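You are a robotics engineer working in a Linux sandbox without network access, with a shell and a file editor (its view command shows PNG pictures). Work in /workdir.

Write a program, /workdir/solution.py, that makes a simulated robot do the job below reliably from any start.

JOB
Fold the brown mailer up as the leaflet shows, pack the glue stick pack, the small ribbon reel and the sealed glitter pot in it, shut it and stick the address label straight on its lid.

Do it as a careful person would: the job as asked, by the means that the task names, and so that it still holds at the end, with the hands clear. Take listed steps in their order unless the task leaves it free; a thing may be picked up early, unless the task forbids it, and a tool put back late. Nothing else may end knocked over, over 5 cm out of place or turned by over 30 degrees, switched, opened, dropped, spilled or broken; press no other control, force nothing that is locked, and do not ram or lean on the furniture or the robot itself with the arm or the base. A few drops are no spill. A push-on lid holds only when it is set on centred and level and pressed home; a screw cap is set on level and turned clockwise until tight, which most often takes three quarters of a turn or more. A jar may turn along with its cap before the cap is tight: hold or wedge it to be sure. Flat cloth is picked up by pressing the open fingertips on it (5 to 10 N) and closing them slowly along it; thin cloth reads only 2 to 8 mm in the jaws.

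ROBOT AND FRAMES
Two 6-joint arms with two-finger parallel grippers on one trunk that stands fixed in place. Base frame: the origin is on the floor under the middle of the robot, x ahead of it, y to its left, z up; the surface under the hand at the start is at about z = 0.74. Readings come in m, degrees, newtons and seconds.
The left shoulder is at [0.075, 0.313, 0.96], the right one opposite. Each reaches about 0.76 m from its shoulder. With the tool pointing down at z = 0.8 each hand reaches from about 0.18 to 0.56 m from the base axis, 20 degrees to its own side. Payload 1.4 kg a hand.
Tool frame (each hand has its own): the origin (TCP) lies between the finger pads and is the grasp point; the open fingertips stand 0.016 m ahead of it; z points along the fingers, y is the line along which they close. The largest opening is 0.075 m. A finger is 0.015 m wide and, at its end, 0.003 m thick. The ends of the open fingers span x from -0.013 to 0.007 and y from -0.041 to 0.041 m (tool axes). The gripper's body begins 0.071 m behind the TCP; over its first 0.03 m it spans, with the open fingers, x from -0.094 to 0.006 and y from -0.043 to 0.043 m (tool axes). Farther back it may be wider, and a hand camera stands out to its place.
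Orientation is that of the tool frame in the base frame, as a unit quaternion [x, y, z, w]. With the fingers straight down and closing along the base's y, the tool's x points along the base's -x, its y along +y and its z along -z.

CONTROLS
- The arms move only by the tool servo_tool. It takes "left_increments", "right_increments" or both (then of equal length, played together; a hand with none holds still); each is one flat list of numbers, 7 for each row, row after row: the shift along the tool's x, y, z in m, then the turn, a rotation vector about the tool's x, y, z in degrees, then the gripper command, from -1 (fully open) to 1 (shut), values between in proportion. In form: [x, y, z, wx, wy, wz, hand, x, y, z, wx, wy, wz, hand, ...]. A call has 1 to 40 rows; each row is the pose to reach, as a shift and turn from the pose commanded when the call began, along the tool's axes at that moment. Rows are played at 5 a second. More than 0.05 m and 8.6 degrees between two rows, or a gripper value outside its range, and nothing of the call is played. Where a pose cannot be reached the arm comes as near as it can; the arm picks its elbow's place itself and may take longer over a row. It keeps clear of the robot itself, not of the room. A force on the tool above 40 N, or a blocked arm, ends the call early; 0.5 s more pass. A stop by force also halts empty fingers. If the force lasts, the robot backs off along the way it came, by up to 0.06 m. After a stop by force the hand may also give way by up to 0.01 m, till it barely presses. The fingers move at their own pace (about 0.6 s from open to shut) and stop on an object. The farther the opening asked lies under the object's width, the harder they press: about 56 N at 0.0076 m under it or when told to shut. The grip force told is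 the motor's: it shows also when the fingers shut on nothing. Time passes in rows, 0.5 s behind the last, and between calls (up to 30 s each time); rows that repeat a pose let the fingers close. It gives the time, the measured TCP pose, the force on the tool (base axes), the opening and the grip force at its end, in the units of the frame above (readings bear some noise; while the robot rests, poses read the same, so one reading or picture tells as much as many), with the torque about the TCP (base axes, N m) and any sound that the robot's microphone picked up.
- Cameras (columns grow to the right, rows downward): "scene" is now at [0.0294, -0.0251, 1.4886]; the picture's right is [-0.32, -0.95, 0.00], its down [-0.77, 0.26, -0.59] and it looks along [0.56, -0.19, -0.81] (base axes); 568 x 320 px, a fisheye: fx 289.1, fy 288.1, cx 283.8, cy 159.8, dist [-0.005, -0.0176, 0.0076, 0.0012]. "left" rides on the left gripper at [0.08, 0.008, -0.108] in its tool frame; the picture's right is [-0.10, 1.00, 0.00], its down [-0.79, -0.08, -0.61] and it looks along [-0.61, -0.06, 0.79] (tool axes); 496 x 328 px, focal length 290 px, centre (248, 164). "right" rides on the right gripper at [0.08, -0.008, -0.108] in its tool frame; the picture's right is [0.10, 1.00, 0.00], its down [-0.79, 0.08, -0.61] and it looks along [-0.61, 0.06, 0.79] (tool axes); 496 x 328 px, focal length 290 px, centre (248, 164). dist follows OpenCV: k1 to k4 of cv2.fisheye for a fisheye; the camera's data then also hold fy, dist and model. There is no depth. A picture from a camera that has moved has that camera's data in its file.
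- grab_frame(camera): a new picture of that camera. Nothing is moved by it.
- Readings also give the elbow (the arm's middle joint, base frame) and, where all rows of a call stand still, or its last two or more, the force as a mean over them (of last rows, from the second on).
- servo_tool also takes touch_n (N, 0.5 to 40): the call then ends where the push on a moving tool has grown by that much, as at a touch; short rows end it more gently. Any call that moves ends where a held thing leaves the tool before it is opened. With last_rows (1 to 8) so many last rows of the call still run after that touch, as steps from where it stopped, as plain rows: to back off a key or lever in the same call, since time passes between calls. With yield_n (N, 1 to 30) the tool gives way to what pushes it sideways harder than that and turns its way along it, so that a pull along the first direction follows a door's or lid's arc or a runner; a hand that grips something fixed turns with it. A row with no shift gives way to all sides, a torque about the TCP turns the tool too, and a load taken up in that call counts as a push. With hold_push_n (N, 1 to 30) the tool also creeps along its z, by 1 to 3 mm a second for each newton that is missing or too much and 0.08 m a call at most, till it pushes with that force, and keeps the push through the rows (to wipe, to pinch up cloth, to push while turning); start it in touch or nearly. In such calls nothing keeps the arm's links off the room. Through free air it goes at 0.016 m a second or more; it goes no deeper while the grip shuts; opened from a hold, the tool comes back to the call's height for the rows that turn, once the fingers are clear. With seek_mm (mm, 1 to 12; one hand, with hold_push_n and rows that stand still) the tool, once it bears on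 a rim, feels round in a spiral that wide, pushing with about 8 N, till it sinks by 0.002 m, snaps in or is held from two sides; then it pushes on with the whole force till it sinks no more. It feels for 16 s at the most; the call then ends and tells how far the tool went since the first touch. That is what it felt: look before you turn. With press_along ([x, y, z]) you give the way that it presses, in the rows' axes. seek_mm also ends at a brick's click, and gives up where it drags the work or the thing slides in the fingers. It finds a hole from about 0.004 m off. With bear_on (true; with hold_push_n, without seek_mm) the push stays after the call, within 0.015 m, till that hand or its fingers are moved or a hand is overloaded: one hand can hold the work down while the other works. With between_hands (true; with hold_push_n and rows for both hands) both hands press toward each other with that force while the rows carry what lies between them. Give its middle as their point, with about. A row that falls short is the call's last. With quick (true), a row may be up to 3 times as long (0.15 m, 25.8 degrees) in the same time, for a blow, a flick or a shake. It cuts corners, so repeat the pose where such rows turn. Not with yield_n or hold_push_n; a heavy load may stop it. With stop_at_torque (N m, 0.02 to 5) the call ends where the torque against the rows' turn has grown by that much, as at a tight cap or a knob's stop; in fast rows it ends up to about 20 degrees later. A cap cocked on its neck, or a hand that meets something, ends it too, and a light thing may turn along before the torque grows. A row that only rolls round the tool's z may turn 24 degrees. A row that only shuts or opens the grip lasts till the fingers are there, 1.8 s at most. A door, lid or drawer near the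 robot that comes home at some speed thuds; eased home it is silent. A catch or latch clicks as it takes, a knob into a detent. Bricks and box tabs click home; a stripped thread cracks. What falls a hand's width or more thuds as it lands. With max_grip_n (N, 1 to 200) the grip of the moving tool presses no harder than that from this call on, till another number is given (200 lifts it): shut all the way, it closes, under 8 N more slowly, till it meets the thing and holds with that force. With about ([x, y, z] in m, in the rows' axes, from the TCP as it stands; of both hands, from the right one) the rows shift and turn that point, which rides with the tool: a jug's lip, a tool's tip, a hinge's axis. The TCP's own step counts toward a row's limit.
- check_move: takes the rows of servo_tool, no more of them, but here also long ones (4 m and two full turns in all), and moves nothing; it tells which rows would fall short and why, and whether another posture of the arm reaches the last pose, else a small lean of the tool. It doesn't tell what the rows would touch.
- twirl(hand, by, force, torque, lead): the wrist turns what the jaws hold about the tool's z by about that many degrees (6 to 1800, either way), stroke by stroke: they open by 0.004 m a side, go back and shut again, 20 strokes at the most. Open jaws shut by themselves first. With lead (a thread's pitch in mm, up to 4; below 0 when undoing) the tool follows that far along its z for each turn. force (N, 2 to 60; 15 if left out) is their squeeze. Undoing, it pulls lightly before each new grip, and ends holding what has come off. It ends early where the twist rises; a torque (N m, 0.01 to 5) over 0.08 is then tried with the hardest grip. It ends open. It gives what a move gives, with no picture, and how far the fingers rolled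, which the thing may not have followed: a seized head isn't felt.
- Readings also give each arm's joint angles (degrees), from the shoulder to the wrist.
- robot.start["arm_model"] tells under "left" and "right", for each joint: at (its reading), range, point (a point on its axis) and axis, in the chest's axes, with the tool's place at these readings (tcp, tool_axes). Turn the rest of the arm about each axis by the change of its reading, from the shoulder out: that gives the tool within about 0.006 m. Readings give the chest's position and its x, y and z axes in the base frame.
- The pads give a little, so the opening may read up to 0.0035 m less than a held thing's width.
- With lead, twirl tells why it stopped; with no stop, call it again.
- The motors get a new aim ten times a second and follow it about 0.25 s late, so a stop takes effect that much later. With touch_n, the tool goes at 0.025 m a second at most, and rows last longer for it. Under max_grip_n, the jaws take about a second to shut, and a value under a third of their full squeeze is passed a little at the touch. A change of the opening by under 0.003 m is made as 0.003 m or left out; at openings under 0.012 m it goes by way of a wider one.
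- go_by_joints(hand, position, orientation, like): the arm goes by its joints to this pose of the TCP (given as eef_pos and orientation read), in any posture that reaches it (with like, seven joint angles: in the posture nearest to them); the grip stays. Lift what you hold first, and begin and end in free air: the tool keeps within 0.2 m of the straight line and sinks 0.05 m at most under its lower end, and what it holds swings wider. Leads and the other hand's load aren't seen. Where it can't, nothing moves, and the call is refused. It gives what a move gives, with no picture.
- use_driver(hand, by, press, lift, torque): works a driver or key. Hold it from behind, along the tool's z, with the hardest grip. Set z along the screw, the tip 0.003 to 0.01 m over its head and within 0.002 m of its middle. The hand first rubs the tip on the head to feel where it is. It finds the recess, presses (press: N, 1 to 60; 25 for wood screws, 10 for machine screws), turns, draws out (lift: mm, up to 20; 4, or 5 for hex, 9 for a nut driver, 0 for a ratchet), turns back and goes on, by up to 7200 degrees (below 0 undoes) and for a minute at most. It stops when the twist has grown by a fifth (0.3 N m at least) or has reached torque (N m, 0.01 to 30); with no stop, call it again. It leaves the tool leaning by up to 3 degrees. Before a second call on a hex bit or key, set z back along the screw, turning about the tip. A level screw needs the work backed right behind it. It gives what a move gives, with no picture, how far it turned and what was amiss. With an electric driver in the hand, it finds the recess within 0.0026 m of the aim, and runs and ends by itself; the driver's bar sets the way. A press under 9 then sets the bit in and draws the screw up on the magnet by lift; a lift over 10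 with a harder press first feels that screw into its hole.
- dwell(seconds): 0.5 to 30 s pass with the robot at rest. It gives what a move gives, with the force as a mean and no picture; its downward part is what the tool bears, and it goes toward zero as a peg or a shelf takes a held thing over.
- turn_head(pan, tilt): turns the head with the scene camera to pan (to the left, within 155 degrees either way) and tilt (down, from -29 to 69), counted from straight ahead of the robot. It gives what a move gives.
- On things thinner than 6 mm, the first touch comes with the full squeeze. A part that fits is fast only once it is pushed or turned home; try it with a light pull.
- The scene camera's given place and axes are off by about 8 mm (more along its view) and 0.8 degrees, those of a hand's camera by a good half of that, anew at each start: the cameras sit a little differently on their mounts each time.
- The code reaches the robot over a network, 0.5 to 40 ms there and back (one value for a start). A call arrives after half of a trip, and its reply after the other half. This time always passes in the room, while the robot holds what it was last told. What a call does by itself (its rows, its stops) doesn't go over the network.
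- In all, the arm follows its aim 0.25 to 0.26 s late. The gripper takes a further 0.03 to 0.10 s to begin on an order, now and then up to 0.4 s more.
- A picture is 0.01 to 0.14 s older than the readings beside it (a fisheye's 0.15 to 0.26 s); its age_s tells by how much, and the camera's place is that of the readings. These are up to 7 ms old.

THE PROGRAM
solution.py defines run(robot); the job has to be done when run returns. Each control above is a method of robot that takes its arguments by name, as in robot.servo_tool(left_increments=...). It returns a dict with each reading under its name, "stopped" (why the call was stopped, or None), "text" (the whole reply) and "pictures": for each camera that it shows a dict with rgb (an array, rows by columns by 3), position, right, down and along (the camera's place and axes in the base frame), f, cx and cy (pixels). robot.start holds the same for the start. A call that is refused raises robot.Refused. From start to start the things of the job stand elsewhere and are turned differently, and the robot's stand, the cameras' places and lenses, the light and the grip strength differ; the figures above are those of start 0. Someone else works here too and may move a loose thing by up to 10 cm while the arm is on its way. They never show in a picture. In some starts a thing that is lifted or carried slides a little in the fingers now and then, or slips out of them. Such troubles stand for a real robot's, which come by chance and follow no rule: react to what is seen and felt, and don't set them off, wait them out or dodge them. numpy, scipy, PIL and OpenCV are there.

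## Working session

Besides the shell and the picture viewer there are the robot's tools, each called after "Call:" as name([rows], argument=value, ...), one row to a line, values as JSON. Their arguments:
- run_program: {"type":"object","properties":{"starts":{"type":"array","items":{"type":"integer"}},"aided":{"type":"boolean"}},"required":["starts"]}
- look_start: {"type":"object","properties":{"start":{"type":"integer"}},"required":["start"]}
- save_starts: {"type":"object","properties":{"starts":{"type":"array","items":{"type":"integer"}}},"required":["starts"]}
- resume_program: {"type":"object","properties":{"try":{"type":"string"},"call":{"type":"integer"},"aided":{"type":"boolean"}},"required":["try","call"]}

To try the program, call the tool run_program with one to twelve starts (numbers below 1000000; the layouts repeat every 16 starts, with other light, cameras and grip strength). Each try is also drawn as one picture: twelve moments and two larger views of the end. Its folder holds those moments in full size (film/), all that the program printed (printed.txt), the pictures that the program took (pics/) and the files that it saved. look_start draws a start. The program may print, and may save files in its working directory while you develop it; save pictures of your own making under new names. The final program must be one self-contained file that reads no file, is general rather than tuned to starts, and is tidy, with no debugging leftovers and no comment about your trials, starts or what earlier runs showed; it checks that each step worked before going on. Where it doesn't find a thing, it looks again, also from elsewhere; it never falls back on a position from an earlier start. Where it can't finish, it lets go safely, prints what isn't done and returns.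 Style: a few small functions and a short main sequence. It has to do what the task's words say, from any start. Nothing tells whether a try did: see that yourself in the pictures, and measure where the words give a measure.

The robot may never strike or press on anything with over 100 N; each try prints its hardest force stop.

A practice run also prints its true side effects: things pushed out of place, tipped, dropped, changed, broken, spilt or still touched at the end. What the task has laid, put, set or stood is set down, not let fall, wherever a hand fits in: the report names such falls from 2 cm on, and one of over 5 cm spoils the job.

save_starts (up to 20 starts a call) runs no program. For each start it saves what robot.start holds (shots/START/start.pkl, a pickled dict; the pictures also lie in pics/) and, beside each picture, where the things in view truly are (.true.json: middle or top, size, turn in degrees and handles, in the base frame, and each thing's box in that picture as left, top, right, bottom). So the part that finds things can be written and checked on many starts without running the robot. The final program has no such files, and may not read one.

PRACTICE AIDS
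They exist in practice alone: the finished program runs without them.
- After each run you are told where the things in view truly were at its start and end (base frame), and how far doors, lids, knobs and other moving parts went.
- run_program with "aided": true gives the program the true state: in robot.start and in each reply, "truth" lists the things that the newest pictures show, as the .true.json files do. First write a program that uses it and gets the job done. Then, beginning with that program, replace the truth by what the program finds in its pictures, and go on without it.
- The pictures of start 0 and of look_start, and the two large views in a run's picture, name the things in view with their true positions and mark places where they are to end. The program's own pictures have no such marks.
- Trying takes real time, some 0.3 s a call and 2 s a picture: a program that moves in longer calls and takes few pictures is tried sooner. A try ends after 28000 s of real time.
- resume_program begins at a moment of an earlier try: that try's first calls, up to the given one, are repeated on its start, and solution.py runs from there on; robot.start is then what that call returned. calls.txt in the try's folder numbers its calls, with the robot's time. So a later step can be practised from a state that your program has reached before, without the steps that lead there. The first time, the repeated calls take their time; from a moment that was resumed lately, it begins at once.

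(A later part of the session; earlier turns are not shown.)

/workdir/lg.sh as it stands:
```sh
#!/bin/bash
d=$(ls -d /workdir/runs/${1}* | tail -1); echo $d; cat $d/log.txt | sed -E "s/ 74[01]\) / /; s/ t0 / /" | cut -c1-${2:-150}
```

```bash
cd /workdir; cat src/80_lid.py src/85_pack.py src/88_label.py src/89_job.py
```

```text
# ---------------------------------------------------------------- the lid

def hold_middle(rig, hand):
    """Press the base down between the folded wings."""
    mailer = rig.mailer(hand)
    hold = touching(mailer.at(0.003, 0.012, 0.003), mailer.tool(25, -25, 0))
    rig.arrive({hand: [backed(hold, 0.16), backed(hold, 0.07), raised(hold, 0.012)]})
    return press(rig, hand, hold, 18)


def bend_wing(rig, hand):
    """Push a wing round with one finger and pinch it flat against the lid."""
    mailer = rig.mailer(hand)

    def way(angle, opening, effort=0., gap=0., radius=0.035):
        push = Hinge(rig, f'{hand} wing', 0.15).push(angle, radius, R, effort, gap)
        return push._replace(tip=push.tip + opening / 2 * R[:, 1] * np.sign(R[:, 1] @ mailer.v), opening=opening, step=0.015)

    for turn in 0, 5, 10:
        R = mailer.tool(45, -0.7 * turn, 180 + 1.4 * turn)
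        if rig.reaches(hand, [way(0, 0.05), way(170, 0.)], 6):
            break
    rig.arrive({hand: [backed(way(0, 0.045, gap=0.016), 0.09)]})
    rig.glance(hand)
    rig.arrive({hand: [way(0, 0.045, gap=0.016)]})
    rig.move({hand: [way(0, 0.045), way(20, 0.045, 2), way(40, 0.045, 1.5, 0, 0.042)]})
    bear(rig, hand, way(40, 0.045, 1.5, 0, 0.042), -mailer.v)
    rig.move({hand: [way(70, 0.05, 0.9), way(95, 0.05, 0.8)]})
    step_through(rig, hand, [way(120, 0.04, 0.4), way(145, 0.028), way(165, 0.014), way(168, 0.)])
    last = way(85, 0.05, gap=0.012)
    step_through(rig, hand, [way(145, 0.03), way(115, 0.045), last])
    rig.arrive({hand: [backed(last, 0.08)]})
    rig.known.expect(f'{hand} wing', 90, 3)


def hold_wall(rig, hand, newtons):
    """Press on the top of a side wall, clear of the lid."""
    aim = lambda mailer: touching(mailer.at(0.086, -0.02, 0.056), mailer.tool(32, -10, 270))
    rig.arrive({hand: [backed(aim(rig.mailer(hand)), 0.1), backed(aim(rig.mailer(hand)), 0.05)]})
    rig.glance(hand)
    hold = aim(rig.mailer(hand))
    rig.arrive({hand: [raised(hold, 0.012)]})
    rig.move({hand: [hold._replace(step=0.004), raised(hold, -0.004)._replace(step=0.004), hold._replace(force=-newtons * Z, step=0.012)]})
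    if rig.pose(hand)[0][2] < hold.tip[2] - 0.02:
        raise Trouble('the finger slid off the side wall')
    return hold._replace(force=-newtons * Z, step=0.012)


def tilted(mailer, forward):
    """A tool that closes along v and leans to its own side, turned forward about the lid's crease."""
    return spin(forward * np.cross(mailer.v, Z)) @ mailer.tool(34, 0, 0)


def bend_flap(rig, hand):
    """Take the tuck flap between the jaws and turn it forward, while the lid leans back to make room for the arm."""
    def way(lid, flap, effort=0., opening=0.):
        hinge = Hinge(rig, 'flap', 0, {'lid': lid})
        return Way(hinge.point + 0.012 * hinge.along(flap), tilted(rig.mailer(hand), lid + flap), opening, -4 * effort * hinge.square, 0.015)

    first, last = way(0, 0, opening=0.04), way(-40, 57, opening=0.03)
    rig.arrive({hand: [backed(first, 0.06), first]})
    if rig.grip(hand, 0) < 0.001:
        raise Trouble('the flap was missed')
    rig.move({hand: [way(0, 20, 0.7), way(-15, 60, 1), way(-42, 85, 1), way(-70, 100, 1)]})
    rig.wait(10)
    rig.move({hand: [way(-55, 80, 0.5), last._replace(opening=0.)]})
    rig.grip(hand, last.opening)
    rig.arrive({hand: [backed(last, 0.08)]})
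    rig.known.expect('lid', -36, 5)
    rig.known.expect('flap', 57, 6)


def astride(rig, lid, flap, closing=0., inward=0., gap=0.):
    """The way that puts one fingertip on the flap and the other on the lid, or level behind it, and turns the lid with a force."""
    hinge = Hinge(rig, 'flap', -0.04, {'lid': lid})
    front = hinge.point + 0.034 * hinge.along(flap) - (HALF_CARD + gap) * hinge.along(flap + 90)
    across = hinge.point - 0.025 * hinge.flat - HALF_CARD * hinge.square - front
    across[2] = max(0, across[2])
    R = tilted(rig.mailer(), max(np.degrees(np.arcsin(unit(across)[2])), 5 - 0.6 * lid))
    return Way(front + across / 2 - 0.004 * R[:, 2], R, np.linalg.norm(across), closing * hinge.square - inward * hinge.flat, 0.015)


def trace(rig, hand, ways):
    """Go through these ways, each time making up for what the soft arm fell short of the one before."""
    extra = 0 * Z
    for way in ways:
        rig.move({hand: [way._replace(tip=way.tip + extra)]})
        extra = np.clip(extra + 0.7 * (way.tip + FLEX * way.force - rig.pose(hand)[0]), -0.02, 0.02)


def tuck_flap(rig):
    """Lower the lid by its flap, pinch the corner between them, and carry it down till the flap is inside the front wall."""
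    way = lambda *args: astride(rig, *args)
    first = way(rig.known.angle('lid'), rig.known.angle('flap'), 0, 0, 0.012)
    first = first._replace(tip=first.tip + 0.015 * rig.mailer().v, opening=0.03)
    rig.arrive({'right': [backed(first, 0.07), first]})
    trace(rig, 'right', [way(-12, 63, 0.5, 0.3), way(8, 72, 0.5, 1), way(22, 85, 0.5, 1.7), way(24, 105, 0, 2.5), way(27, 122, 0.5, 2.5), *(way(lid, 123, 1.5, 2.5) for lid in (40, 52, 62))])
    step_through(rig, 'right', [way(67, 123, 2.5, 2.5), on_lid(rig, 68, 40, 0.033, 4), on_lid(rig, 69, 20, 0.035, 5), on_lid(rig, 72, 8, 0.05, 6)])


def on_lid(rig, lid, forward, opening, newtons):
    """The way in which the rear fingertip presses the lid down at this angle."""
    hinge, R = Hinge(rig, 'flap', -0.04, {'lid': lid}), tilted(rig.mailer(), forward)
    across = R[:, 1] * np.sign(R[:, 1] @ rig.mailer().v)
    return Way(hinge.point - 0.023 * hinge.flat - HALF_CARD * hinge.square - opening / 2 * across - 0.004 * R[:, 2], R, opening, -newtons * Z, 0.012)


def press_lid(rig):
    last = on_lid(rig, 90, 8, 0.05, 13)
    step_through(rig, 'right', [on_lid(rig, 82, 8, 0.05, 8), last])
    rig.wait(10)
    let_go(rig, {'right': last}, 0.06)
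    rig.known.expect('lid', 91, 3)
    rig.known.expect('flap', 90, 3)


# ---------------------------------------------------------------- packing

BEDS = {PACK.name: (0.0, 0.029), REEL.name: (-0.024, -0.001), POT.name: (0.037, -0.003)}


def search(rig, thing, near, reach):
    """Look for a thing with the scene camera, turned this way and that."""
    for pan, tilt in (0, 62), (25 * np.sign(near[1]), 60), (45 * np.sign(near[1]), 50):
        rig.turn_head(pan, tilt)
        seen = rig.spot('scene', thing, near, reach)
        if seen:
            return seen
    raise Trouble(f'the {thing.name} is not to be seen')


def hovering(thing, way):
    """The way from which the hand's camera sees a thing, clear of the fingers, that is to be taken in this way."""
    return Way(way.tip + way.R @ [0.8 * thing.corners.max() - 0.03, 0, -0.1], way.R, OPEN)


def grasp_of(rig, thing, seen):
    """The way to take an item, and the lean of the tool in it."""
    home = np.degrees(np.arctan2(*(shoulder('left') - seen.centre)[1::-1]))
    if thing is PACK:
        tools = [(seen.yaw + turn, lean, tilt, abs(lean - 15) / 3 + abs(tilt) / 2) for turn in (-90, 90) for lean in (0, 15, 30) for tilt in (-15, 0, 15)]
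    else:
        tools = [(home + turn, lean, 0, abs(lean - 22) / 2 + abs(turn) / 15) for turn in range(-100, 101, 20) for lean in (12, 22, 32)]
    choices = []
    for heading, lean, tilt, cost in tools:
        R = leaning(heading, lean, tilt)
        tip = np.r_[seen.centre[:2] + (0.007 * R[:, 2] + 0.004 * R[:, 0])[:2], TABLE + 0.004]
        way = Way(tip, R, min(OPEN, np.ptp(thing.corners[:, 0]) + 0.03), step=0.012)
        over = hovering(thing, way)
        hidden = max(0, STAND[0] + 0.02 - (over.tip + R @ [0.08, 0, -0.124])[0])
        choices.append((rig.ease('left', [way, over]) - cost - 200 * hidden, way, lean))
    return max(choices, key=lambda choice: choice[0])[1:]


def watch(rig, hand, thing, seen, viewpoint):
    """Look at a thing with a hand's camera till two pictures show it in the same place."""
    height = seen.centre[2]
    for _ in range(5):
        rig.arrive({hand: [viewpoint(seen)]})
        before, seen = seen, rig.spot(hand, thing, [*seen.centre[:2], height], 0.17)
        if not seen:
            raise Trouble(f'the {thing.name} is no longer there')
        if np.linalg.norm((seen.centre - before.centre)[:2]) < 0.004 and (len(thing.corners) > 8 or abs(sind(seen.yaw - before.yaw)) < 0.1):
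            break
    return seen


def pick(rig, thing):
    """Take an item with the left hand."""
    rig.load.clear()
    park(rig, 'left', wide=True)
    seen = search(rig, thing, [0.45, 0.25, TABLE + 0.022], 0.36)
    way, lean = grasp_of(rig, thing, watch(rig, 'left', thing, seen, lambda seen: hovering(thing, grasp_of(rig, thing, seen)[0])))
    rig.move({'left': [backed(way, 0.05)._replace(step=0.03), raised(way, 0.016)._replace(step=0.012), way._replace(step=0.004)]})
    floor = rig.pose('left')[0][2] - way.tip[2]
    if floor > 0.016:
        raise Trouble(f'a finger landed on the {thing.name}')
    way = way._replace(tip=way.tip + (max(0, floor) + 0.001) * Z)
    rig.move({'left': [way]})
    if abs(rig.grip('left', 0, max_grip_n=20) - np.ptp(thing.corners[:, 0]) + 0.002) > 0.011:
        rig.grip('left', way.opening)
        raise Trouble(f'the {thing.name} was missed')
    rig.load['left'] = lean
    rig.arrive({'left': [Way(way.tip + 0.02 * Z, way.R, step=0.015), Way(way.tip + 0.075 * Z, way.R)]})


def lay_in(rig, thing):
    """Bring the held item in over the front wall and set it down in its place, clear of those that lie there."""
    mailer, (u, v), lean = rig.mailer(), BEDS[thing.name], rig.load['left']
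    R = leaning(rig.known.pose[2] + 180, lean, -18) if thing is PACK else leaning(rig.known.pose[2] + 270, lean)
    way = lambda u, v, w, step, opening=0., newtons=0: Way(mailer.at(u, v, w), R, opening, -newtons * Z, step)
    rig.arrive({'left': [way(u / 2, -0.08, 0.085, 0.03), way(u / 2, -0.002, 0.082, 0.02)]})
    if rig.width('left') < 0.01:
        raise Trouble(f'the {thing.name} slipped out')
    for short in 0.013, 0.021:
        rig.move({'left': [way(u / 2, -0.002, 0.038, 0.012), way(u, v - short, 0.034, 0.012), way(u, v - short, 0.014, 0.005)]})
        if rig.pose('left')[0][2] < TABLE + 0.022:
            break
    rig.move({'left': [way(u, v, 0.016, 0.005), way(u, v, 0.004, 0.005, 0, 0.5)]})
    opening = rig.width('left') + 0.008
    rig.grip('left', opening, max_grip_n=200)
    rig.load.clear()
    rig.arrive({'left': [way(u, v - 0.003, 0.034, 0.012, opening), way(u / 2, -0.01, 0.07, 0.02, opening), way(u / 2, -0.08, 0.09, 0.04, opening)]})


# ---------------------------------------------------------------- the label

FEEDER_TOP, LID_TOP = 0.075, 0.0555
LABEL_U = 0.02    # the leaflet shows the label this far to the right of the lid's middle
BITE = 0.014      # how far the label's free end goes between the jaws
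DIP = 40          # the slope at which the label is brought onto the lid


def pincer(place, dip, swing):
    """A tool that closes from above and below, points along v, is swung to the left and then dipped."""
    return spin(-dip * place.u) @ spin(swing * Z) @ frame(place.v, -place.u)


def label_way(mailer, height, swing, shift=(0, 0)):
    """The way that holds the label's near end at this height over the lid, with its far end over or on its place."""
    free = 0.075 - BITE
    v = 0.038 - np.sqrt(free ** 2 - min(height, free * sind(DIP)) ** 2)
    return Way(mailer.at(LABEL_U + 0.004 + shift[0], v + shift[1], LID_TOP + height), pincer(mailer, DIP, swing), step=0.005)


def label_grasp(rig, seen):
    """The way to take the label by its free end, and the tool's swing, with which the lid is in reach too."""
    label, choices = Place([*seen.centre[:2], seen.yaw]), []
    for swing in 24, 31, 38:
        low = label_way(rig.mailer(), 0.005, swing)
        for dip in 25, 35, 45:
            way = Way(label.at(0.004, BITE - 0.0375, FEEDER_TOP - 0.001), pincer(label, dip, swing), 0.03, step=0.012)
            ease = rig.ease('right', [way, backed(way, 0.05), raised(way, 0.05), low])
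            choices.append((ease - dip / 5 - abs(swing - 31) / 5, way, swing))
    return max(choices, key=lambda choice: choice[0])[1:]


def peel_label(rig):
    """Take the label off its feeder. Tells the tool's swing."""
    park(rig, 'right', wide=True)
    seen = search(rig, LABEL, [0.45, -0.35, TABLE + FEEDER_TOP], 0.3)

    def viewpoint(seen):
        label = Place([*seen.centre[:2], seen.yaw])
        ways = [Way(label.at(0, -0.05, FEEDER_TOP + 0.05), label.tool(lean, -40, 270), OPEN) for lean in (0, 15, -15, 30)]
        return max(ways, key=lambda way: rig.ease('right', [way]))

    way, swing = label_grasp(rig, watch(rig, 'right', LABEL, seen, viewpoint)._replace(yaw=seen.yaw))
    rig.arrive({'right': [backed(way, 0.045)._replace(step=0.04), way]})
    rig.grip('right', 0)
    rig.arrive({'right': [Way(way.tip + height * Z, way.R, step=0.008) for height in (0.02, 0.05)]})
    return swing


def line_up_label(rig, swing):
    """Hold the label over the lid and correct its place by the other hand's camera. Tells the swing and the shift."""
    shift = np.zeros(2)
    above = Way(rig.mailer().at(-0.02, -0.015, 0.18), rig.mailer().tool(-25, -15, 150))
    rig.arrive({'left': [above]})
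    rig.glance('left')
    mailer = rig.mailer()
    for _ in range(4):
        way = label_way(mailer, 0.055, swing, shift)._replace(step=0.03)
        rig.arrive({'right': [way]})
        due = rig.pose('right')[0] + (0.0375 - BITE) * (cosd(DIP) * mailer.v - sind(DIP) * Z) - 0.004 * mailer.u
        seen = rig.spot('left', LABEL, due, 0.08, -DIP)
        if not seen:
            raise Trouble('the label is not in the hand')
        missed, turn = (due - seen.centre) @ mailer.axes[:, :2] - shift, wrap(2 * (rig.known.pose[2] - seen.yaw)) / 2
        swing, shift = swing + turn, shift + missed + [(0.0375 - BITE) * sind(turn), 0]
        if abs(turn) < 2 and np.abs(missed).max() < 0.003:
            break
    return swing, shift


def lay_label(rig, swing, shift):
    """Lay the label down from its far end, hold that with the other hand, and draw the fingers out."""
    mailer = rig.mailer()
    ways = [label_way(mailer, height, swing, shift) for height in (0.04, 0.03, 0.02, 0.012, 0.007)]
    rig.move({'right': ways})
    hold = touching(mailer.at(LABEL_U, 0.02, LID_TOP), mailer.tool(-30, 0, 270))
    come_down(rig, {'left': hold})
    press(rig, 'left', hold, 6)
    loose = ways[-1]._replace(tip=ways[-1].tip + 0.007 * spin(-DIP * mailer.u) @ Z, opening=0.014)
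    out = loose._replace(tip=loose.tip + 0.022 * mailer.u - 0.014 * mailer.v + 0.003 * Z)
    rig.arrive({'right': [loose, out, out._replace(tip=out.tip + 0.04 * mailer.u + 0.005 * Z, step=0.012)]})
    let_go(rig, {'left': hold}, 0.02)
    park(rig, 'right')


def rub_label(rig):
    """Press the label on all over."""
    mailer = rig.mailer()
    for v, u in (0.026, 0.012), (0.026, -0.012), (0, -0.012), (0, 0.012), (-0.026, 0.012), (-0.026, -0.012):
        dab = touching(mailer.at(LABEL_U + u, v, LID_TOP), mailer.tool(-20, -10, 270))
        rig.move({'left': [raised(dab, 0.012), dab._replace(step=0.004), dab._replace(force=-7 * Z), dab._replace(force=-7 * Z), raised(dab, 0.012)]})


# ---------------------------------------------------------------- the job

def first_place(room):
    """Where the blank is to lie across the table, with room for a hand at its front edge."""
    return room.place_for(np.vstack([RIM_POINT[OUTER, :2], [(u, -0.14) for u in (-0.06, -0.01, 0.04)]]), np.array([0.38, 0.03, 180]), 0.35)


def second_place(room):
    """Where the mailer is to face the robot, with room for its side walls, its open lid and the hands."""
    needed = [(u, v) for u in np.linspace(-0.215, 0.23, 12) for v in np.arange(-0.06, 0.11, 0.02)] + [(u, 0.19) for u in np.arange(-0.08, 0.1, 0.02)]
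    return room.place_for(np.array(needed), np.array([0.405, -0.04, -90]), 0.39)


def get_ready(rig):
    """Find the blank and the free room on the table, and learn the errors of both arms."""
    park(rig, *SIDE, wide=True)
    rig.known.state[POSE] = 0.42, -0.05, 0
    view = find_mailer(rig, range(0, 360, 5))
    rig.room = Room(rig.known.state, view)
    for hand in SIDE:
        calibrate(rig, hand)
    locate(rig)


def start_walls(rig):
    """Turn the blank so that it lies between the hands, and give its back and front creases a first bend."""
    if rig.known.angle('back') < 12:
        turn_flat_blank(rig, first_place(rig.room))
    start_back_wall(rig)
    start_front_wall(rig)


def fold_back_wall(rig):
    if rig.known.angle('back') < 80:
        bend_back_wall(rig)


def face_mailer(rig):
    """Turn the mailer's front to the robot, in a place with room on both sides."""
    goal = second_place(rig.room)
    if misses(rig.known.pose, goal) > 0.015:
        carry(rig, goal)


def fold_front_wall(rig):
    if rig.known.angle('back') > LEANING + 6:
        lean_lid(rig)
    if rig.known.angle('front') < 78:
        bend_front_wall(rig)


def fold_ears(rig, hand):
    hold = hold_base(rig, OTHER[hand], 20)
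    for wall in 'back', 'front':
        if rig.known.angle(f'{hand} {wall} ear') < 70:
            bend_ear(rig, hand, wall)
    let_go(rig, {OTHER[hand]: hold})


def roll_wall(rig, hand):
    """Raise a side wall, roll its inner wall over the ears and press the tab home."""
    angle, clicks = lambda panel: rig.known.angle(f'{hand} {panel}'), rig.clicks
    hold = hold_base(rig, OTHER[hand], 17)
    if angle('top') + angle('inner') < 30:
        raise_side(rig, hand)
        crease_top(rig, hand)
    if hand == 'right' and angle('outer') < 80:
        square_walls(rig)
    if angle('outer') < 80:
        roll_side(rig, hand)
    click_tab(rig, hand, seat_tab(rig, hand))
    let_go(rig, {OTHER[hand]: hold})
    for panel in 'outer', 'top', 'inner':
        rig.known.expect(f'{hand} {panel}', 90 if rig.clicks > clicks else 55, 1)
    if rig.clicks == clicks:
        raise Trouble('the tab did not click')


def fold_wing(rig, hand):
    hold = hold_middle(rig, OTHER[hand])
    bend_wing(rig, hand)
    rig.arrive({OTHER[hand]: [hold._replace(force=0 * Z, step=0.02), backed(hold, 0.07), backed(hold, 0.16)]})


def fold_flap(rig):
    hold = hold_wall(rig, 'left', 14)
    bend_flap(rig, 'right')
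    let_go(rig, {'left': hold}, 0.03)


def pack(rig, thing):
    if 'left' not in rig.load or rig.width('left') < 0.01:
        pick(rig, thing)
    lay_in(rig, thing)


def shut(rig):
    hold = hold_wall(rig, 'left', 18)
    tuck_flap(rig)
    let_go(rig, {'left': hold}, 0.03)
    park(rig, 'left')
    press_lid(rig)


def stick_label(rig):
    lay_label(rig, *line_up_label(rig, peel_label(rig)))
    rub_label(rig)


# Each step names the creases that are measured after it, with the least angles that they have to show.
TRIES = 4
Step = namedtuple('Step', 'name action arguments goals')
JOB = [
    Step('starting the walls', start_walls, (), {'back': 20, 'front': 10}),
    Step('folding the back wall', fold_back_wall, (), {'back': 80}),
    Step('turning the mailer', face_mailer, (), {'back': 70}),
    Step('folding the front wall', fold_front_wall, (), {'back': 60, 'front': 78}),
    *(Step(f'folding the {hand} ears', fold_ears, (hand,), {'back': 60, 'front': 70, f'{hand} back ear': 70, f'{hand} front ear': 70})
      for hand in ('left', 'right')),
    *(step for hand in ('right', 'left') for step in (
        Step(f'starting the {hand} wall', start_side, (hand,), {f'{hand} outer': 14}),
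        Step(f'rolling the {hand} wall', roll_wall, (hand,), {f'{hand} outer': 80, f'{hand} inner': 70}))),
    *(Step(f'folding the {hand} wing', fold_wing, (hand,), {'lid': -60, f'{hand} wing': 80}) for hand in ('right', 'left')),
    Step('folding the tuck flap', fold_flap, (), {'lid': -60, 'flap': 35}),
    *(Step(f'packing the {thing.name}', pack, (thing,), {}) for thing in (PACK, REEL, POT)),
    Step('shutting the lid', shut, (), {'lid': 85}),
    Step('sticking the label on', stick_label, (), {'lid': 85})]


def carry_out(rig, step):
    """Do a step and look whether it worked; if not, back off and do it again."""
    trouble = None
    for _ in range(TRIES):
        try:
            if trouble:
                retreat(rig, *SIDE)
                survey(rig, step.goals)
            step.action(rig, *step.arguments)
            survey(rig, step.goals)
            for crease, least in step.goals.items():
                if rig.known.angle(crease) < least:
                    raise Trouble(f'the {crease} did not stay bent')
            return
        except Trouble as error:
            trouble = error
    raise trouble
```

```bash
cd /workdir; cat dev/debug.py dev/full.py; ./lg.sh 096_start2 200 | tail -60
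```

```text
# ================================================================ DEBUG (not part of the final program)
import pickle, time, traceback, os, glob, builtins
np.set_printoptions(precision=1, suppress=True, linewidth=200)
_log = open('log.txt', 'w', buffering=1)
def log(*a, **k): builtins.print(*a, file=_log, **k)
def fmt(v): return '(' + ' '.join(f'{x:.0f}' for x in v) + ')'
def short(n): return n.replace('brown mailer ', '').replace(' wall', '').replace('lid wing', 'wing').replace('tuck ', '')
def tiny(n): return n.replace('right ', 'R').replace('left ', 'L').replace(' ear', 'E')
class Proxy:
    def __init__(s, robot): s.r = robot; s.start = robot.start; s.Refused = robot.Refused; s.calls = 0; s.T = {}; s.seen = []; s.note(robot.start); s.t0 = time.time(); s.time = 0
    def note(s, r):
        if r.get('truth'): s.seen = [short(t['name']) for t in r['truth']]
        for t in r.get('truth') or []: s.T[short(t['name'])] = t
        s.time = r.get('time_s', 0)
    def __getattr__(s, name):
        def call(**kw):
            s.calls += 1; r = getattr(s.r, name)(**kw); s.note(r)
            extra = [l for l in r.get('text', '').split('\n') if l and not l.startswith(('left_', 'right_', 'time_s', 'chest', 'head', 'left joints', 'right joints', 'stops so far'))]
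            if extra and name != 'grab_frame': log('   >>', ' | '.join(extra)[:300])
            return r
        return call
    shown = {}
    def changed(s):
        o = [n for n in sorted(s.T) if 'now' in s.T[n] and abs(s.T[n]['now'] - s.shown.get(n, 0)) > 0.9]
        s.shown.update({n: s.T[n]['now'] for n in o})
        return ' '.join(f"{tiny(n)}={s.T[n]['now']:.0f}" for n in o)
    def angles(s):
        m = s.T.get('brown mailer')
        if not m: return ''
        return f"{fmt(1000 * np.array(m['centre']))} {m['yaw']:.0f} t{m['tilt']} " + s.changed()
_move, _view, _take, _wait = Rig.move, Rig.view, Estimate.take_in, Rig.wait
_shots = []
def _dbg_move(rig, paths, *a, **k):
    who = [f.name for f in traceback.extract_stack()[:-1] if not f.name.startswith(('_', '<')) and f.name not in ('step_through', 'move', 'arrive')][-1]
    try: _move(rig, paths, *a, **k)
    except Trouble as t:
        log('   !!', t, {h: [round(rig.command(h, w)[1]) for w in ws] for h, ws in paths.items()}); raise
    finally:
        m = rig.mailer(); o = f'{rig.robot.calls} {who}:'
        for h, ws in paths.items():
            tip = rig.pose(h)[0]
            o += f" {h[0]}{fmt(m.axes.T @ (tip - m.origin) * 1000)} e{fmt(m.axes.T @ (tip - ws[-1].tip) * 1000)} F{fmt(m.axes.T @ rig.reply[h + '_contact_force'])} w{rig.width(h) * 1000:.0f}" + (f"/{rig.reply[h + '_finger_force']:.0f}N" if rig.reply[h + '_finger_force'] > 1 and rig.width(h) > 0.0008 else '')
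        if who != 'park': log(o, '|', rig.robot.angles())
_grip = Rig.grip
def _dbg_grip(rig, hand, opening, **k):
    w = _grip(rig, hand, opening, **k); m = rig.mailer()
    log(f"{rig.robot.calls} grip {hand[0]}{fmt(m.axes.T @ (rig.pose(hand)[0] - m.origin) * 1000)} F{fmt(m.axes.T @ rig.reply[hand + '_contact_force'])} w{w * 1000:.1f}/{rig.reply[hand + '_finger_force']:.0f}N |", rig.robot.angles()); return w
Rig.grip = _dbg_grip
def _dbg_wait(rig, s):
    _wait(rig, s)
    if s > 0.6: log(rig.robot.calls, 'wait', s, '|', rig.robot.angles())
def _dbg_view(rig, camera):
    t = dict(rig.robot.T); v = _view(rig, camera); global _rig; _rig = rig
    pickle.dump(dict(name=camera, picture=v.picture, poses=v.poses, openings=v.openings, state=rig.known.state.copy(), covariance=rig.known.covariance.copy(), truth=dict(rig.robot.T), seen=rig.robot.seen), open(f'view{rig.robot.calls:04d}.pkl', 'wb'))
    return v
def _dbg_take(known, view):
    before = known.state.copy(); ok = _take(known, view); f = support(known.state, view); o = ''
    if view.name in SIDE:
        rel = lambda st: Place(st[POSE]).axes.T @ (as_it_is(view.name, st[ARM[view.name]], *view.poses[view.name])[0] - Place(st[POSE]).origin) * 1000
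        o = f'dtip{fmt(rel(known.state) - rel(before))}'
    log(f'{_rig.robot.calls}   look {view.name} {"ok" if ok else "FAIL"} n{len(f)} {f.mean() if len(f) else 0:.2f} {o} {fmt(known.pose * [1000, 1000, 1])}', ' '.join(f'{tiny(c)}={known.angle(c):.0f}~{known.spread(c):.0f}' for c in CREASES if abs(known.angle(c)) > 2.5), '|', _rig.robot.angles())
    return ok
Rig.move, Rig.view, Estimate.take_in, Rig.wait = _dbg_move, _dbg_view, _dbg_take, _dbg_wait
def mark(rig, name):
    pickle.dump(dict(calls=rig.robot.calls, T=rig.robot.T, state=rig.known.state, covariance=rig.known.covariance, rig={k: v for k, v in vars(rig).items() if k not in ('robot', 'reply', 'known', 'room', 'last')}, room=vars(rig.room) if getattr(rig, 'room', None) else None), open(f'mark_{name}.pkl', 'wb'))
    log(f'== {name}: call {rig.robot.calls}, t={rig.robot.time:.0f} s, real {time.time() - rig.robot.t0:.0f} s')
def begin(robot, run=None, name=None):
    rig = Rig(Proxy(robot))
    if run:
        d = pickle.load(open(glob.glob(f'/workdir/runs/{run}*/mark_{name}.pkl')[0], 'rb'))
        if d.get('room'): rig.room = Room.__new__(Room); vars(rig.room).update(d['room'])
        vars(rig).update(d['rig']); rig.known.state, rig.known.covariance, rig.robot.calls = d['state'], d['covariance'], d['calls']; rig.robot.T = {**d['T'], **rig.robot.T}
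    return rig
def run(robot):
    try: test(robot)
    except Exception: log(traceback.format_exc()[-900:])
def cheat(rig):
    for c in CREASES:
        t = rig.robot.T.get(c) or rig.robot.T.get(c.replace(' top', ' top'))
        if t and 'now' in t: rig.known.expect(c, t['now'], 1.5)
TRUE = {'glue stick pack': 'glue stick pack', 'ribbon reel': 'small ribbon reel', 'glitter pot': 'sealed glitter pot', 'label': 'address label'}
_spot = Rig.spot
def _dbg_spot(rig, camera, thing, *a, **k):
    s = _spot(rig, camera, thing, *a, **k); t = rig.robot.T.get(TRUE[thing.name])
    log(f'{rig.robot.calls}   spot {camera} {thing.name}:', s and f'{fmt(s.centre * 1000)} y{s.yaw:.1f} f{s.fit:.2f}', t and f"| {fmt(np.array(t['centre']) * 1000)} y{t['yaw']:.0f} t{t['tilt']}")
    if CHEAT and t and camera != 'scene' and thing in (REEL, POT) and (not s or np.linalg.norm((s.centre - t['centre'])[:2]) > 0.015):
        log('   CHEAT spot'); m = rig.robot.T['brown mailer']; s = Sight(np.array(t['centre']) + np.r_[rig.known.pose[:2] - m['centre'][:2], 0], 0., 1.)
    return s
Rig.spot = _dbg_spot
def items(rig):
    m = rig.robot.T.get('brown mailer')
    if m:
        p = Place([*m['centre'][:2], m['yaw']])
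        log('   items', ' '.join(f"{k.split()[-1]}{fmt(p.axes.T @ (t['centre'] - p.origin) * 1000)} y{wrap(t['yaw'] - m['yaw']):.0f} t{t['tilt']}" for k in TRUE.values() for t in [rig.robot.T.get(k)] if t))

CHEAT = True
_survey = survey
def survey(rig, creases):
    before = {c: rig.known.angle(c) for c in creases}; t0 = time.process_time()
    _survey(rig, creases); T = rig.robot.T
    log(f'{rig.robot.calls} SURVEY', ' '.join(f"{tiny(c)} {before[c]:.0f}>{rig.known.angle(c):.0f}/{T.get(c, {}).get('now', np.nan):.0f}" for c in creases), f'cpu{time.process_time() - t0:.1f}')
    pickle.dump(dict(creases=list(creases), before=before), open(f'survey{rig.robot.calls:04d}.pkl', 'wb'))
    if CHEAT:
        for c in CREASES:
            if 'now' in T.get(c, {}) and abs(T[c]['now'] - rig.known.angle(c)) > 8 and c in creases: log('   CHEAT', c); rig.known.expect(c, T[c]['now'], 2)
_retreat = retreat
def retreat(rig, *hands):
    import sys
    log('   TROUBLE', sys._getframe(1).f_locals.get('trouble', 'inner')); _retreat(rig, *hands)
def go(robot, run=None, first=0, last=99):
    rig = begin(robot, run, f's{first}') if run else begin(robot)
    if not run: get_ready(rig); log('edge', rig.room.edge); mark(rig, 's0')
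    for k, step in list(enumerate(JOB))[first:last]:
        log('--', k, step.name); carry_out(rig, step); mark(rig, f's{k + 1}')
        if 'pack' in step.name or 'label' in step.name: items(rig)
    log('ALL DONE')
TRIES = 3
def test(robot): go(robot)
303   look right ok n94 0.69 dtip(0 3 -1) (412 -119 -96) front=88~0 back=91~0 LfrontE=86~1 LbackE=91~1 Louter=90~1 Ltop=90~1 Linner=88~2 RfrontE=85~1 RbackE=89~1 Router=89~0 Rtop=90~1 Rinner=82~1 Rwin
304 bend_wing: r(110 92 106) e(1 -0 3) F(1 1 0) w45 | (404 -122 -96 
305 bend_wing: r(108 40 92) e(-6 -9 -4) F(1 2 -1) w45 | (404 -122 -96 lid=3 Rwing=60
306 bear: r(109 48 93) e(-5 -11 -3) F(-1 -3 1) w45 | (404 -122 -96 lid=1 Rwing=54
307 bend_wing: r(68 34 96) e(-11 -3 0) F(1 2 -0) w50 | (404 -122 -96 lid=-1 Rwing=49
308 bend_wing: r(59 38 96) e(-5 3 1) F(0 1 -1) w40 | (404 -122 -96 
309 bend_wing: r(55 41 94) e(2 2 -2) F(0 2 -0) w27 | (404 -122 -96 lid=1 Rwing=36
310 bend_wing: r(49 47 94) e(2 4 -2) F(0 -1 0) w14/1N | (404 -122 -96 Rwing=19
311 bend_wing: r(51 50 94) e(5 12 -2) F(2 3 0) w3/9N | (404 -122 -96 lid=2 Rtop=92 Rwing=4
312 bend_wing: r(53 39 92) e(0 -1 -4) F(-1 -1 1) w30 | (404 -122 -96 Rwing=24
313 bend_wing: r(67 37 92) e(0 0 -4) F(0 0 -0) w45 | (404 -122 -96 
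314 bend_wing: r(98 42 93) e(1 -1 -2) F(-1 -3 0) w50 | (404 -122 -96 
315 bend_wing: r(153 42 149) e(-0 -1 -3) F(-2 -2 -1) w50 | (404 -122 -96 
316 fold_wing: l(-64 -45 138) e(-4 2 -1) F(1 1 -1) w0 | (404 -122 -96 
320   look scene ok n280 0.83  (414 -119 -96) front=88~0 back=91~0 LfrontE=86~1 LbackE=91~1 Louter=90~1 Ltop=90~1 Linner=88~2 RfrontE=85~1 RbackE=89~1 Router=89~0 Rtop=89~1 Rinner=82~1 Rwing=20~2 | (4
320   look left ok n224 0.77 dtip(0 -0 -0) (414 -119 -96) front=88~0 back=91~0 LfrontE=86~1 LbackE=91~1 Louter=90~0 Ltop=90~1 Linner=88~2 RfrontE=85~1 RbackE=89~1 Router=89~0 Rtop=89~1 Rinner=82~1 Rwi
320   look right ok n227 0.77 dtip(-0 -1 0) (414 -119 -95) front=88~0 back=91~0 LfrontE=86~1 LbackE=91~1 Louter=90~0 Ltop=90~1 Linner=87~2 RfrontE=85~1 RbackE=89~1 Router=89~0 Rtop=89~1 Rinner=82~1 Rw
320 SURVEY lid 0>0/1 Rwing 90>21/24 cpu1.2
   TROUBLE the right wing did not stay bent
324   look scene ok n277 0.83  (414 -119 -96) front=88~0 back=91~0 LfrontE=86~1 LbackE=91~1 Louter=90~0 Ltop=90~1 Linner=87~2 RfrontE=85~1 RbackE=89~1 Router=89~0 Rtop=89~1 Rinner=82~1 Rwing=20~2 | (4
324   look left ok n224 0.78 dtip(0 -0 -0) (414 -119 -96) front=88~0 back=91~0 LfrontE=86~1 LbackE=91~1 Louter=90~0 Ltop=90~1 Linner=87~2 RfrontE=85~1 RbackE=89~1 Router=89~0 Rtop=89~1 Rinner=82~1 Rwi
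324   look right ok n226 0.76 dtip(-0 -1 -0) (414 -119 -95) front=88~0 back=91~0 LfrontE=86~1 LbackE=91~1 Louter=90~0 Ltop=89~1 Linner=86~1 RfrontE=85~1 RbackE=89~1 Router=89~0 Rtop=89~1 Rinner=82~1 R
324 SURVEY lid 0>1/1 Rwing 21>21/24 cpu1.1
325 hold_middle: l(2 15 20) e(0 1 2) F(-4 -3 1) w0 | (404 -122 -96 
326 press: l(-1 10 1) e(-3 -4 -5) F(-4 -3 18) w0 | (404 -122 -96 
327 bend_wing: r(170 94 170) e(-3 1 3) F(-1 -5 -1) w45 | (404 -122 -96 
328   look right ok n95 0.71 dtip(0 2 -1) (413 -119 -96) front=88~0 back=91~0 LfrontE=86~1 LbackE=91~1 Louter=90~0 Ltop=89~1 Linner=86~1 RfrontE=85~1 RbackE=89~1 Router=89~0 Rtop=89~1 Rinner=82~1 Rwin
329 bend_wing: r(110 93 105) e(0 1 2) F(-0 -3 1) w45 | (404 -122 -96 
330 bend_wing: r(109 39 91) e(-5 -10 -5) F(-0 4 -1) w45 | (404 -122 -96 lid=1 Rwing=58
331 bear: r(108 48 93) e(-6 -13 -3) F(-0 -2 0) w45 | (404 -122 -96 Rwing=33
332 bend_wing: r(68 34 98) e(-11 -4 2) F(1 2 -1) w50 | (404 -122 -96 
333 bend_wing: r(59 38 97) e(-5 3 1) F(0 1 0) w40 | (404 -122 -96 
334 bend_wing: r(54 39 94) e(1 -0 -1) F(0 0 1) w28 | (404 -122 -96 
335 bend_wing: r(49 46 94) e(2 3 -2) F(-1 -4 2) w14 | (404 -122 -96 Rinner=87 Rwing=19
336 bend_wing: r(50 50 95) e(4 12 -1) F(2 4 -0) w3/10N | (404 -122 -96 Rwing=5
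337 bend_wing: r(54 40 92) e(1 -0 -4) F(-2 -3 0) w30 | (404 -122 -96 Rwing=23
338 bend_wing: r(68 36 92) e(0 -0 -4) F(-1 -3 -0) w45 | (404 -122 -96 
339 bend_wing: r(98 43 92) e(1 -0 -3) F(-1 -1 0) w50 | (404 -122 -96 
340 bend_wing: r(154 41 151) e(1 -2 -1) F(-0 -1 -1) w50 | (404 -122 -96 
341 fold_wing: l(-60 -49 138) e(1 -1 -1) F(3 2 -0) w0 | (404 -122 -96 
345   look scene ok n276 0.84  (414 -119 -96) front=88~0 back=91~0 LfrontE=86~1 LbackE=91~1 Louter=90~0 Ltop=89~1 Linner=86~1 RfrontE=85~1 RbackE=89~1 Router=89~0 Rtop=89~1 Rinner=82~1 Rwing=20~2 | (4
345   look left ok n223 0.77 dtip(-0 0 0) (415 -120 -96) front=88~0 back=91~0 LfrontE=86~1 LbackE=91~1 Louter=90~0 Ltop=89~1 Linner=86~1 RfrontE=85~1 RbackE=89~1 Router=89~0 Rtop=89~1 Rinner=82~1 Rwin
345   look right ok n226 0.77 dtip(-1 -1 -0) (415 -120 -95) front=88~0 back=91~0 LfrontE=86~1 LbackE=91~1 Louter=90~0 Ltop=89~1 Linner=86~1 RfrontE=85~1 RbackE=89~1 Router=89~0 Rtop=89~1 Rinner=82~1 R
345 SURVEY lid 1>0/1 Rwing 90>21/23 cpu1.1
Traceback (most recent call last):
  File "solution.py", line 1910, in run
    try: test(robot)
         ~~~~^^^^^^^
  File "solution.py", line 1953, in test
    def test(robot): go(robot)
                     ~~^^^^^^^
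  File "solution.py", line 1949, in go
    log('--', k, step.name); carry_out(rig, step); mark(rig, f's{k + 1}')
                             ~~~~~~~~~^^^^^^^^^^^
  File "solution.py", line 1833, in carry_out
    raise trouble
  File "solution.py", line 1829, in carry_out
    raise Trouble(f'the {crease} did not stay bent')
<run_path>.Trouble: the right wing did not stay bent
```

```bash
cd /workdir; for s in 0 2 5 8; do echo "#### $s"; f=$(ls -d runs/096_start$s)/log.txt; awk '/^-- 10 /{p=1} /^-- 11 /{p=0} p' $f | grep -v "look scene\|look left\|look right" | cut -c1-150 | head -24; done
```

```text
#### 0
-- 10 folding the right wing
258 hold_middle: l(1 13 14) e(-0 -1 -4) F(-2 -2 1) w0 | (409 -40 741) -91 t0 
259 press: l(-1 10 0) e(-3 -4 -6) F(-0 -1 21) w0 | (409 -40 741) -91 t0 
260 bend_wing: r(176 102 172) e(2 5 7) F(-0 -1 -1) w46 | (409 -40 741) -91 t0 
262 bend_wing: r(107 95 100) e(-4 -2 -1) F(-0 -1 0) w46 | (409 -40 741) -91 t0 
263 bend_wing: r(109 56 97) e(-5 2 -0) F(1 6 -2) w45 | (409 -40 741) -91 t0 back=92 lid=11 Rwing=18
264 bear: r(109 53 96) e(-5 3 -0) F(0 4 0) w45 | (409 -40 741) -91 t0 Rwing=22
265 bend_wing: r(73 37 98) e(-6 -5 1) F(1 2 -1) w50 | (409 -40 741) -91 t0 back=91 lid=-0 Rwing=106
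266 bend_wing: r(64 41 98) e(-1 2 1) F(2 0 -1) w40 | (409 -40 741) -91 t0 Rwing=125
267 bend_wing: r(57 43 96) e(4 -0 -0) F(2 -1 1) w28 | (410 -40 741) -91 t0 lid=-2 Rwing=140
268 bend_wing: r(52 46 96) e(5 -1 -1) F(2 -2 1) w14 | (410 -40 741) -91 t0 Rwing=160
269 bend_wing: r(51 47 96) e(6 5 -1) F(2 2 0) w6/11N | (410 -40 741) -91 t0 lid=1 Rwing=172
270 bend_wing: r(55 42 94) e(2 -3 -2) F(1 -1 0) w30 | (410 -40 741) -91 t0 lid=-0 Rwing=143
271 bend_wing: r(69 38 95) e(2 -3 -2) F(0 1 1) w44 | (410 -40 741) -91 t0 Rwing=116
272 bend_wing: r(98 47 96) e(1 -0 -1) F(-0 2 -0) w50 | (410 -40 741) -91 t0 Rwing=91
273 bend_wing: r(153 46 154) e(-1 -1 0) F(1 3 -2) w50 | (410 -40 741) -91 t0 
274 fold_wing: l(-62 -47 139) e(-1 1 -0) F(3 2 -0) w0 | (410 -40 741) -91 t0 
278 SURVEY lid 1>2/-0 Rwing 90>87/91 cpu1.1
== s11: call 278, t=0 s, real 1242 s
#### 2
-- 10 folding the right wing
273 hold_middle: l(-0 16 17) e(-2 2 -1) F(-4 -3 0) w0 | (403 -121 741) -96 t0 
274 press: l(-1 11 1) e(-2 -3 -5) F(-0 -1 19) w0 | (403 -122 741) -96 t0 
275 bend_wing: r(171 92 163) e(-4 -2 -1) F(-0 -4 0) w45 | (403 -122 741) -96 t0 
277 bend_wing: r(112 98 105) e(1 4 4) F(0 -2 1) w45 | (403 -122 741) -96 t0 
278 bend_wing: r(110 55 96) e(-4 4 -1) F(2 6 -1) w45 | (403 -122 741) -96 t0 lid=11 Rwing=30
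279 bear: r(110 47 95) e(-4 2 -1) F(2 4 -0) w45 | (403 -122 741) -96 t0 lid=10 Rwing=43
280 bear: r(109 47 97) e(-5 -2 -0) F(0 1 -0) w45 | (403 -122 741) -96 t0 lid=8 Rwing=45
281 bear: r(109 48 97) e(-5 -5 -0) F(1 0 1) w45 | (403 -122 741) -96 t0 lid=6
282 bend_wing: r(70 34 96) e(-9 -5 -1) F(1 0 -0) w50 | (403 -122 741) -96 t0 lid=-1 Rtop=94 Rwing=52
283 bend_wing: r(60 39 98) e(-4 2 1) F(1 1 0) w40 | (403 -122 741) -96 t0 Rwing=50
284 bend_wing: r(54 40 94) e(2 -1 -3) F(0 1 1) w28 | (403 -122 741) -96 t0 lid=1 Rwing=38
285 bend_wing: r(51 46 94) e(4 2 -3) F(0 -1 -1) w14 | (403 -122 741) -96 t0 Rwing=19
286 bend_wing: r(51 49 95) e(5 10 -2) F(2 4 0) w2/59N | (403 -122 741) -96 t0 Rinner=86 Rwing=4
287 bend_wing: r(54 39 93) e(2 -2 -4) F(-0 -1 1) w30 | (403 -122 741) -96 t0 Rwing=24
288 bend_wing: r(69 36 93) e(2 -2 -4) F(-1 0 -0) w45 | (403 -122 741) -96 t0 
289 bend_wing: r(99 42 93) e(2 -2 -4) F(-1 -2 -1) w50 | (403 -122 741) -96 t0 
290 bend_wing: r(154 43 149) e(0 -2 -5) F(-2 -2 -1) w50 | (403 -122 741) -96 t0 
291 fold_wing: l(-58 -46 140) e(2 1 0) F(2 2 -1) w0 | (403 -122 741) -96 t0 
295 SURVEY lid -2>0/2 Rwing 90>21/24 cpu1.1
   TROUBLE the right wing did not stay bent
299 SURVEY lid 0>0/2 Rwing 21>22/24 cpu1.0
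300 hold_middle: l(6 16 23) e(4 2 5) F(2 3 -1) w0 | (403 -122 741) -96 t0 
301 press: l(-2 10 2) e(-3 -4 -4) F(-1 -3 19) w0 | (403 -122 741) -96 t0 
#### 5
-- 10 folding the right wing
299 hold_middle: l(5 14 19) e(3 0 1) F(-3 -5 1) w0 | (460 -97 741) -100 t0 
   >> stopped in row 16 (left hand): the arm was blocked (hand on something outside); the commanded pose is now the measured one
   !! a move ended early: stopped in row 16 (left hand): the arm was blocked (hand on something outside); the commanded pose is now the measured one {
300 press: l(5 19 10) e(4 5 4) F(1 1 -0) w0 | (461 -98 741) -100 t0 back=89
   TROUBLE a move ended early: stopped in row 16 (left hand): the arm was blocked (hand on something outside); the commanded pose is now the measured 
301 retreat: l(-30 -19 67) e(-3 -6 -9) F(2 2 -1) w0 | (461 -98 741) -100 t0 
305 SURVEY lid 1>1/-0 Rwing -0>1/1 cpu1.1
306 hold_middle: l(3 13 20) e(1 -1 2) F(-3 -4 0) w0 | (461 -98 741) -100 t0 
   >> stopped in row 15 (left hand): the arm was blocked (hand on something outside); the commanded pose is now the measured one
   !! a move ended early: stopped in row 15 (left hand): the arm was blocked (hand on something outside); the commanded pose is now the measured one {
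307 press: l(5 20 11) e(3 6 5) F(0 1 0) w0 | (462 -98 741) -100 t0 
   TROUBLE a move ended early: stopped in row 15 (left hand): the arm was blocked (hand on something outside); the commanded pose is now the measured 
308 retreat: l(-32 -20 69) e(-5 -7 -7) F(2 2 -1) w0 | (462 -98 741) -100 t0 
312 SURVEY lid 1>1/-0 Rwing 1>1/1 cpu1.0
313 hold_middle: l(1 13 13) e(-1 -1 -5) F(-3 -4 1) w0 | (462 -98 741) -100 t0 
   >> stopped in row 13 (left hand): the arm was blocked (hand on something outside); the commanded pose is now the measured one
   !! a move ended early: stopped in row 13 (left hand): the arm was blocked (hand on something outside); the commanded pose is now the measured one {
314 press: l(3 18 10) e(1 4 4) F(0 1 0) w0 | (463 -99 741) -101 t0 
ry_out
    step.action(rig, *step.arguments)
    ~~~~~~~~~~~^^^^^^^^^^^^^^^^^^^^^^
  File "solution.py", line 1767, in fold_wing
    hold = hold_middle(rig, OTHER[hand])
#### 8
-- 10 folding the right wing
261 hold_middle: l(-1 11 16) e(-3 -3 -2) F(-3 -2 1) w0 | (406 -35 741) -90 t0 
262 press: l(-4 12 4) e(-5 -2 -2) F(-2 -2 21) w0 | (406 -35 741) -90 t0 
263 bend_wing: r(178 100 169) e(3 5 5) F(2 4 0) w45 | (406 -35 741) -90 t0 
265 bend_wing: r(108 93 98) e(-3 -2 -2) F(1 1 0) w45 | (406 -35 741) -90 t0 
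266 bend_wing: r(109 55 97) e(-5 3 0) F(-1 -0 -0) w45 | (406 -35 741) -90 t0 lid=12 Rwing=16
267 bear: r(109 53 98) e(-5 5 1) F(0 5 -1) w45 | (406 -35 741) -90 t0 Rwing=19
268 bend_wing: r(80 61 108) e(1 21 11) F(4 5 -1) w49 | (406 -35 741) -90 t0 lid=14 Rwing=12
269 bend_wing: r(67 59 109) e(3 22 11) F(4 4 1) w40 | (406 -35 741) -90 t0 Rwing=14
270 bend_wing: r(59 55 106) e(6 13 9) F(3 1 1) w28 | (406 -35 741) -90 t0 
271 bend_wing: r(50 55 103) e(3 9 6) F(2 0 1) w14 | (406 -35 741) -90 t0 lid=12 Rwing=12
272 bend_wing: r(48 48 102) e(2 8 4) F(1 4 -0) w0 | (406 -35 741) -90 t0 
273 bend_wing: r(52 56 104) e(-0 14 7) F(-1 2 -0) w30 | (406 -35 741) -90 t0 lid=16 Rwing=14
   >> the left forearm leant on something, up to 6 N
274 bend_wing: r(65 56 108) e(-2 17 10) F(-3 5 -1) w44 | (406 -35 741) -90 t0 flap=1 lid=19 Rwing=11
   >> the left forearm leant on something, up to 6 N
275 bend_wing: r(96 57 108) e(-1 11 10) F(-1 1 -0) w50 | (406 -36 741) -91 t0 flap=0 lid=14 Rwing=13
276 bend_wing: r(154 46 155) e(1 1 1) F(-0 -0 -1) w50 | (406 -36 741) -91 t0 lid=6 Rwing=9
277 fold_wing: l(-62 -46 140) e(-1 2 1) F(0 1 0) w0 | (406 -36 741) -91 t0 
281 SURVEY lid -3>6/6 Rwing 90>7/9 cpu1.1
   TROUBLE the right wing did not stay bent
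285 SURVEY lid 6>6/6 Rwing 7>7/9 cpu1.0
286 hold_middle: l(-1 14 19) e(-3 0 1) F(-1 -1 1) w0 | (406 -36 741) -91 t0 
287 press: l(-3 12 4) e(-4 -2 -3) F(-2 -2 20) w0 | (406 -36 741) -91 t0 
```

```bash
cd /workdir; cat src/70_fold.py | sed -n 1,75p
```

```text
# ---------------------------------------------------------------- bending creases

class Hinge:
    """A point of a crease, with the directions of its panel when flat and when folded square."""

    def __init__(self, rig, crease, at=0., angles=None):
        panel, known = PANELS[crease], rig.known
        R, t, _ = fold(known.pose, [(angles or {}).get(name, known.angle(name)) for name in CREASES])
        R, t = R[NAMES.index(panel.parent)], t[NAMES.index(panel.parent)]
        self.point = R @ (panel.crease + at * np.abs(np.cross(panel.way, Z))) + t
        self.flat, self.square = R @ panel.way, R @ Z
        self.crease, self.length = crease, np.ptp(panel.outline @ np.cross(panel.way, Z))

    def along(self, angle):
        return cosd(angle) * self.flat + sind(angle) * self.square

    def push(self, angle, radius, R, effort=1., gap=0., opening=0.):
        """The way in which a fingertip holds the panel at this angle from its outer side; of open fingers, the rear one."""
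        normal = self.along(angle + 90)
        force = effort * CREASE_STIFFNESS * self.length * (0.45 * angle + 5.5) / radius * normal
        way = touching(self.point + radius * self.along(angle) - (HALF_CARD + gap) * normal, R, normal, force)
        return way._replace(tip=way.tip - (opening / 2 + 0.003 * (opening > 0)) * self.outer(R), opening=opening)

    def outer(self, R):
        return R[:, 1] * np.sign(R[:, 1] @ self.flat)


CREASE_STIFFNESS = 0.0367  # N m per degree of spring-back and metre of crease
LEANING = 76               # the back wall rests at this angle till the side walls are rolled
KEPT = 0.6                 # the part of a bend that stays after it has been held


def bear(rig, hand, way, direction):
    """Push on along a direction till the soft arm has truly come to this way."""
    extra = 0.
    for _ in range(3):
        lack = (way.tip + FLEX * way.force - rig.pose(hand)[0]) @ direction
        if abs(lack) < 0.0015:
            break
        extra = np.clip(extra + 1.2 * lack, -0.025, 0.025)
        rig.move({hand: [way._replace(tip=way.tip + extra * direction)]})


def edge_way(hinge, angle, height=0., radius=0.156, force=0 * Z, step=0.012):
    """The way that puts the outer finger's pad at the front edge of the blank, as that turns about the back crease."""
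    R = frame(-Z - np.tan(np.radians(6)) * hinge.flat, np.cross(Z, hinge.flat))
    return Way(hinge.point + radius * hinge.along(angle) + (height - HALF_CARD) * Z - 0.015 * hinge.outer(R), R, 0.03, force, step)


def lift_edge(rig, hinge, newtons, top=60):
    """Press a pad against the edge and lead it up by friction; hold it there and let it spring back. Tells whether it came along."""
    way = lambda *args, **options: edge_way(hinge, *args, **options)
    rig.arrive({'left': [way(0, 0.09, 0.168, step=0.04), way(0, 0.012, 0.168, step=0.04)]})
    rig.move({'left': [way(0, -0.005, 0.168, step=0.004)]})
    floor = (rig.pose('left')[0] - way(0).tip)[2]
    held = lambda angle, lift, part=1: way(angle, floor, force=part * (lift * hinge.along(angle + 90) - newtons * hinge.along(angle)))
    ways = [way(0, floor, 0.168), way(0, floor - 0.001, 0.152, step=0.004), held(0, -1)]
    rig.move({'left': ways + [held(angle, 0.27 * newtons * min(1, angle / 20)) for angle in range(10, top + 1, 10)]})
    lifted = np.linalg.norm(rig.pose('left')[0] - way(0, floor, 0).tip) > 0.142
    if lifted:
        rig.wait(6)
    ways, off = [held(top * part, 2, easing) for part, easing in ((0.87, 0.7), (0.73, 0.4), (KEPT, 0))], way(KEPT * top, 0, 0.171)
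    rig.arrive({'left': (ways if lifted else []) + [off, raised(off, 0.03)]})
    return lifted


def start_back_wall(rig):
    """Hold the back wall down and lift the blank's front edge, which leaves the base standing off the table."""
    mailer, hinge = rig.mailer(), Hinge(rig, 'back', 0.03)
    hinge.flat = -hinge.flat
    hold = touching(mailer.at(0.03, 0.085, 0.003), mailer.tool(0, 30, 0))
    come_down(rig, {'right': hold})
    for newtons in 8, 8, 9, 7.5:
```

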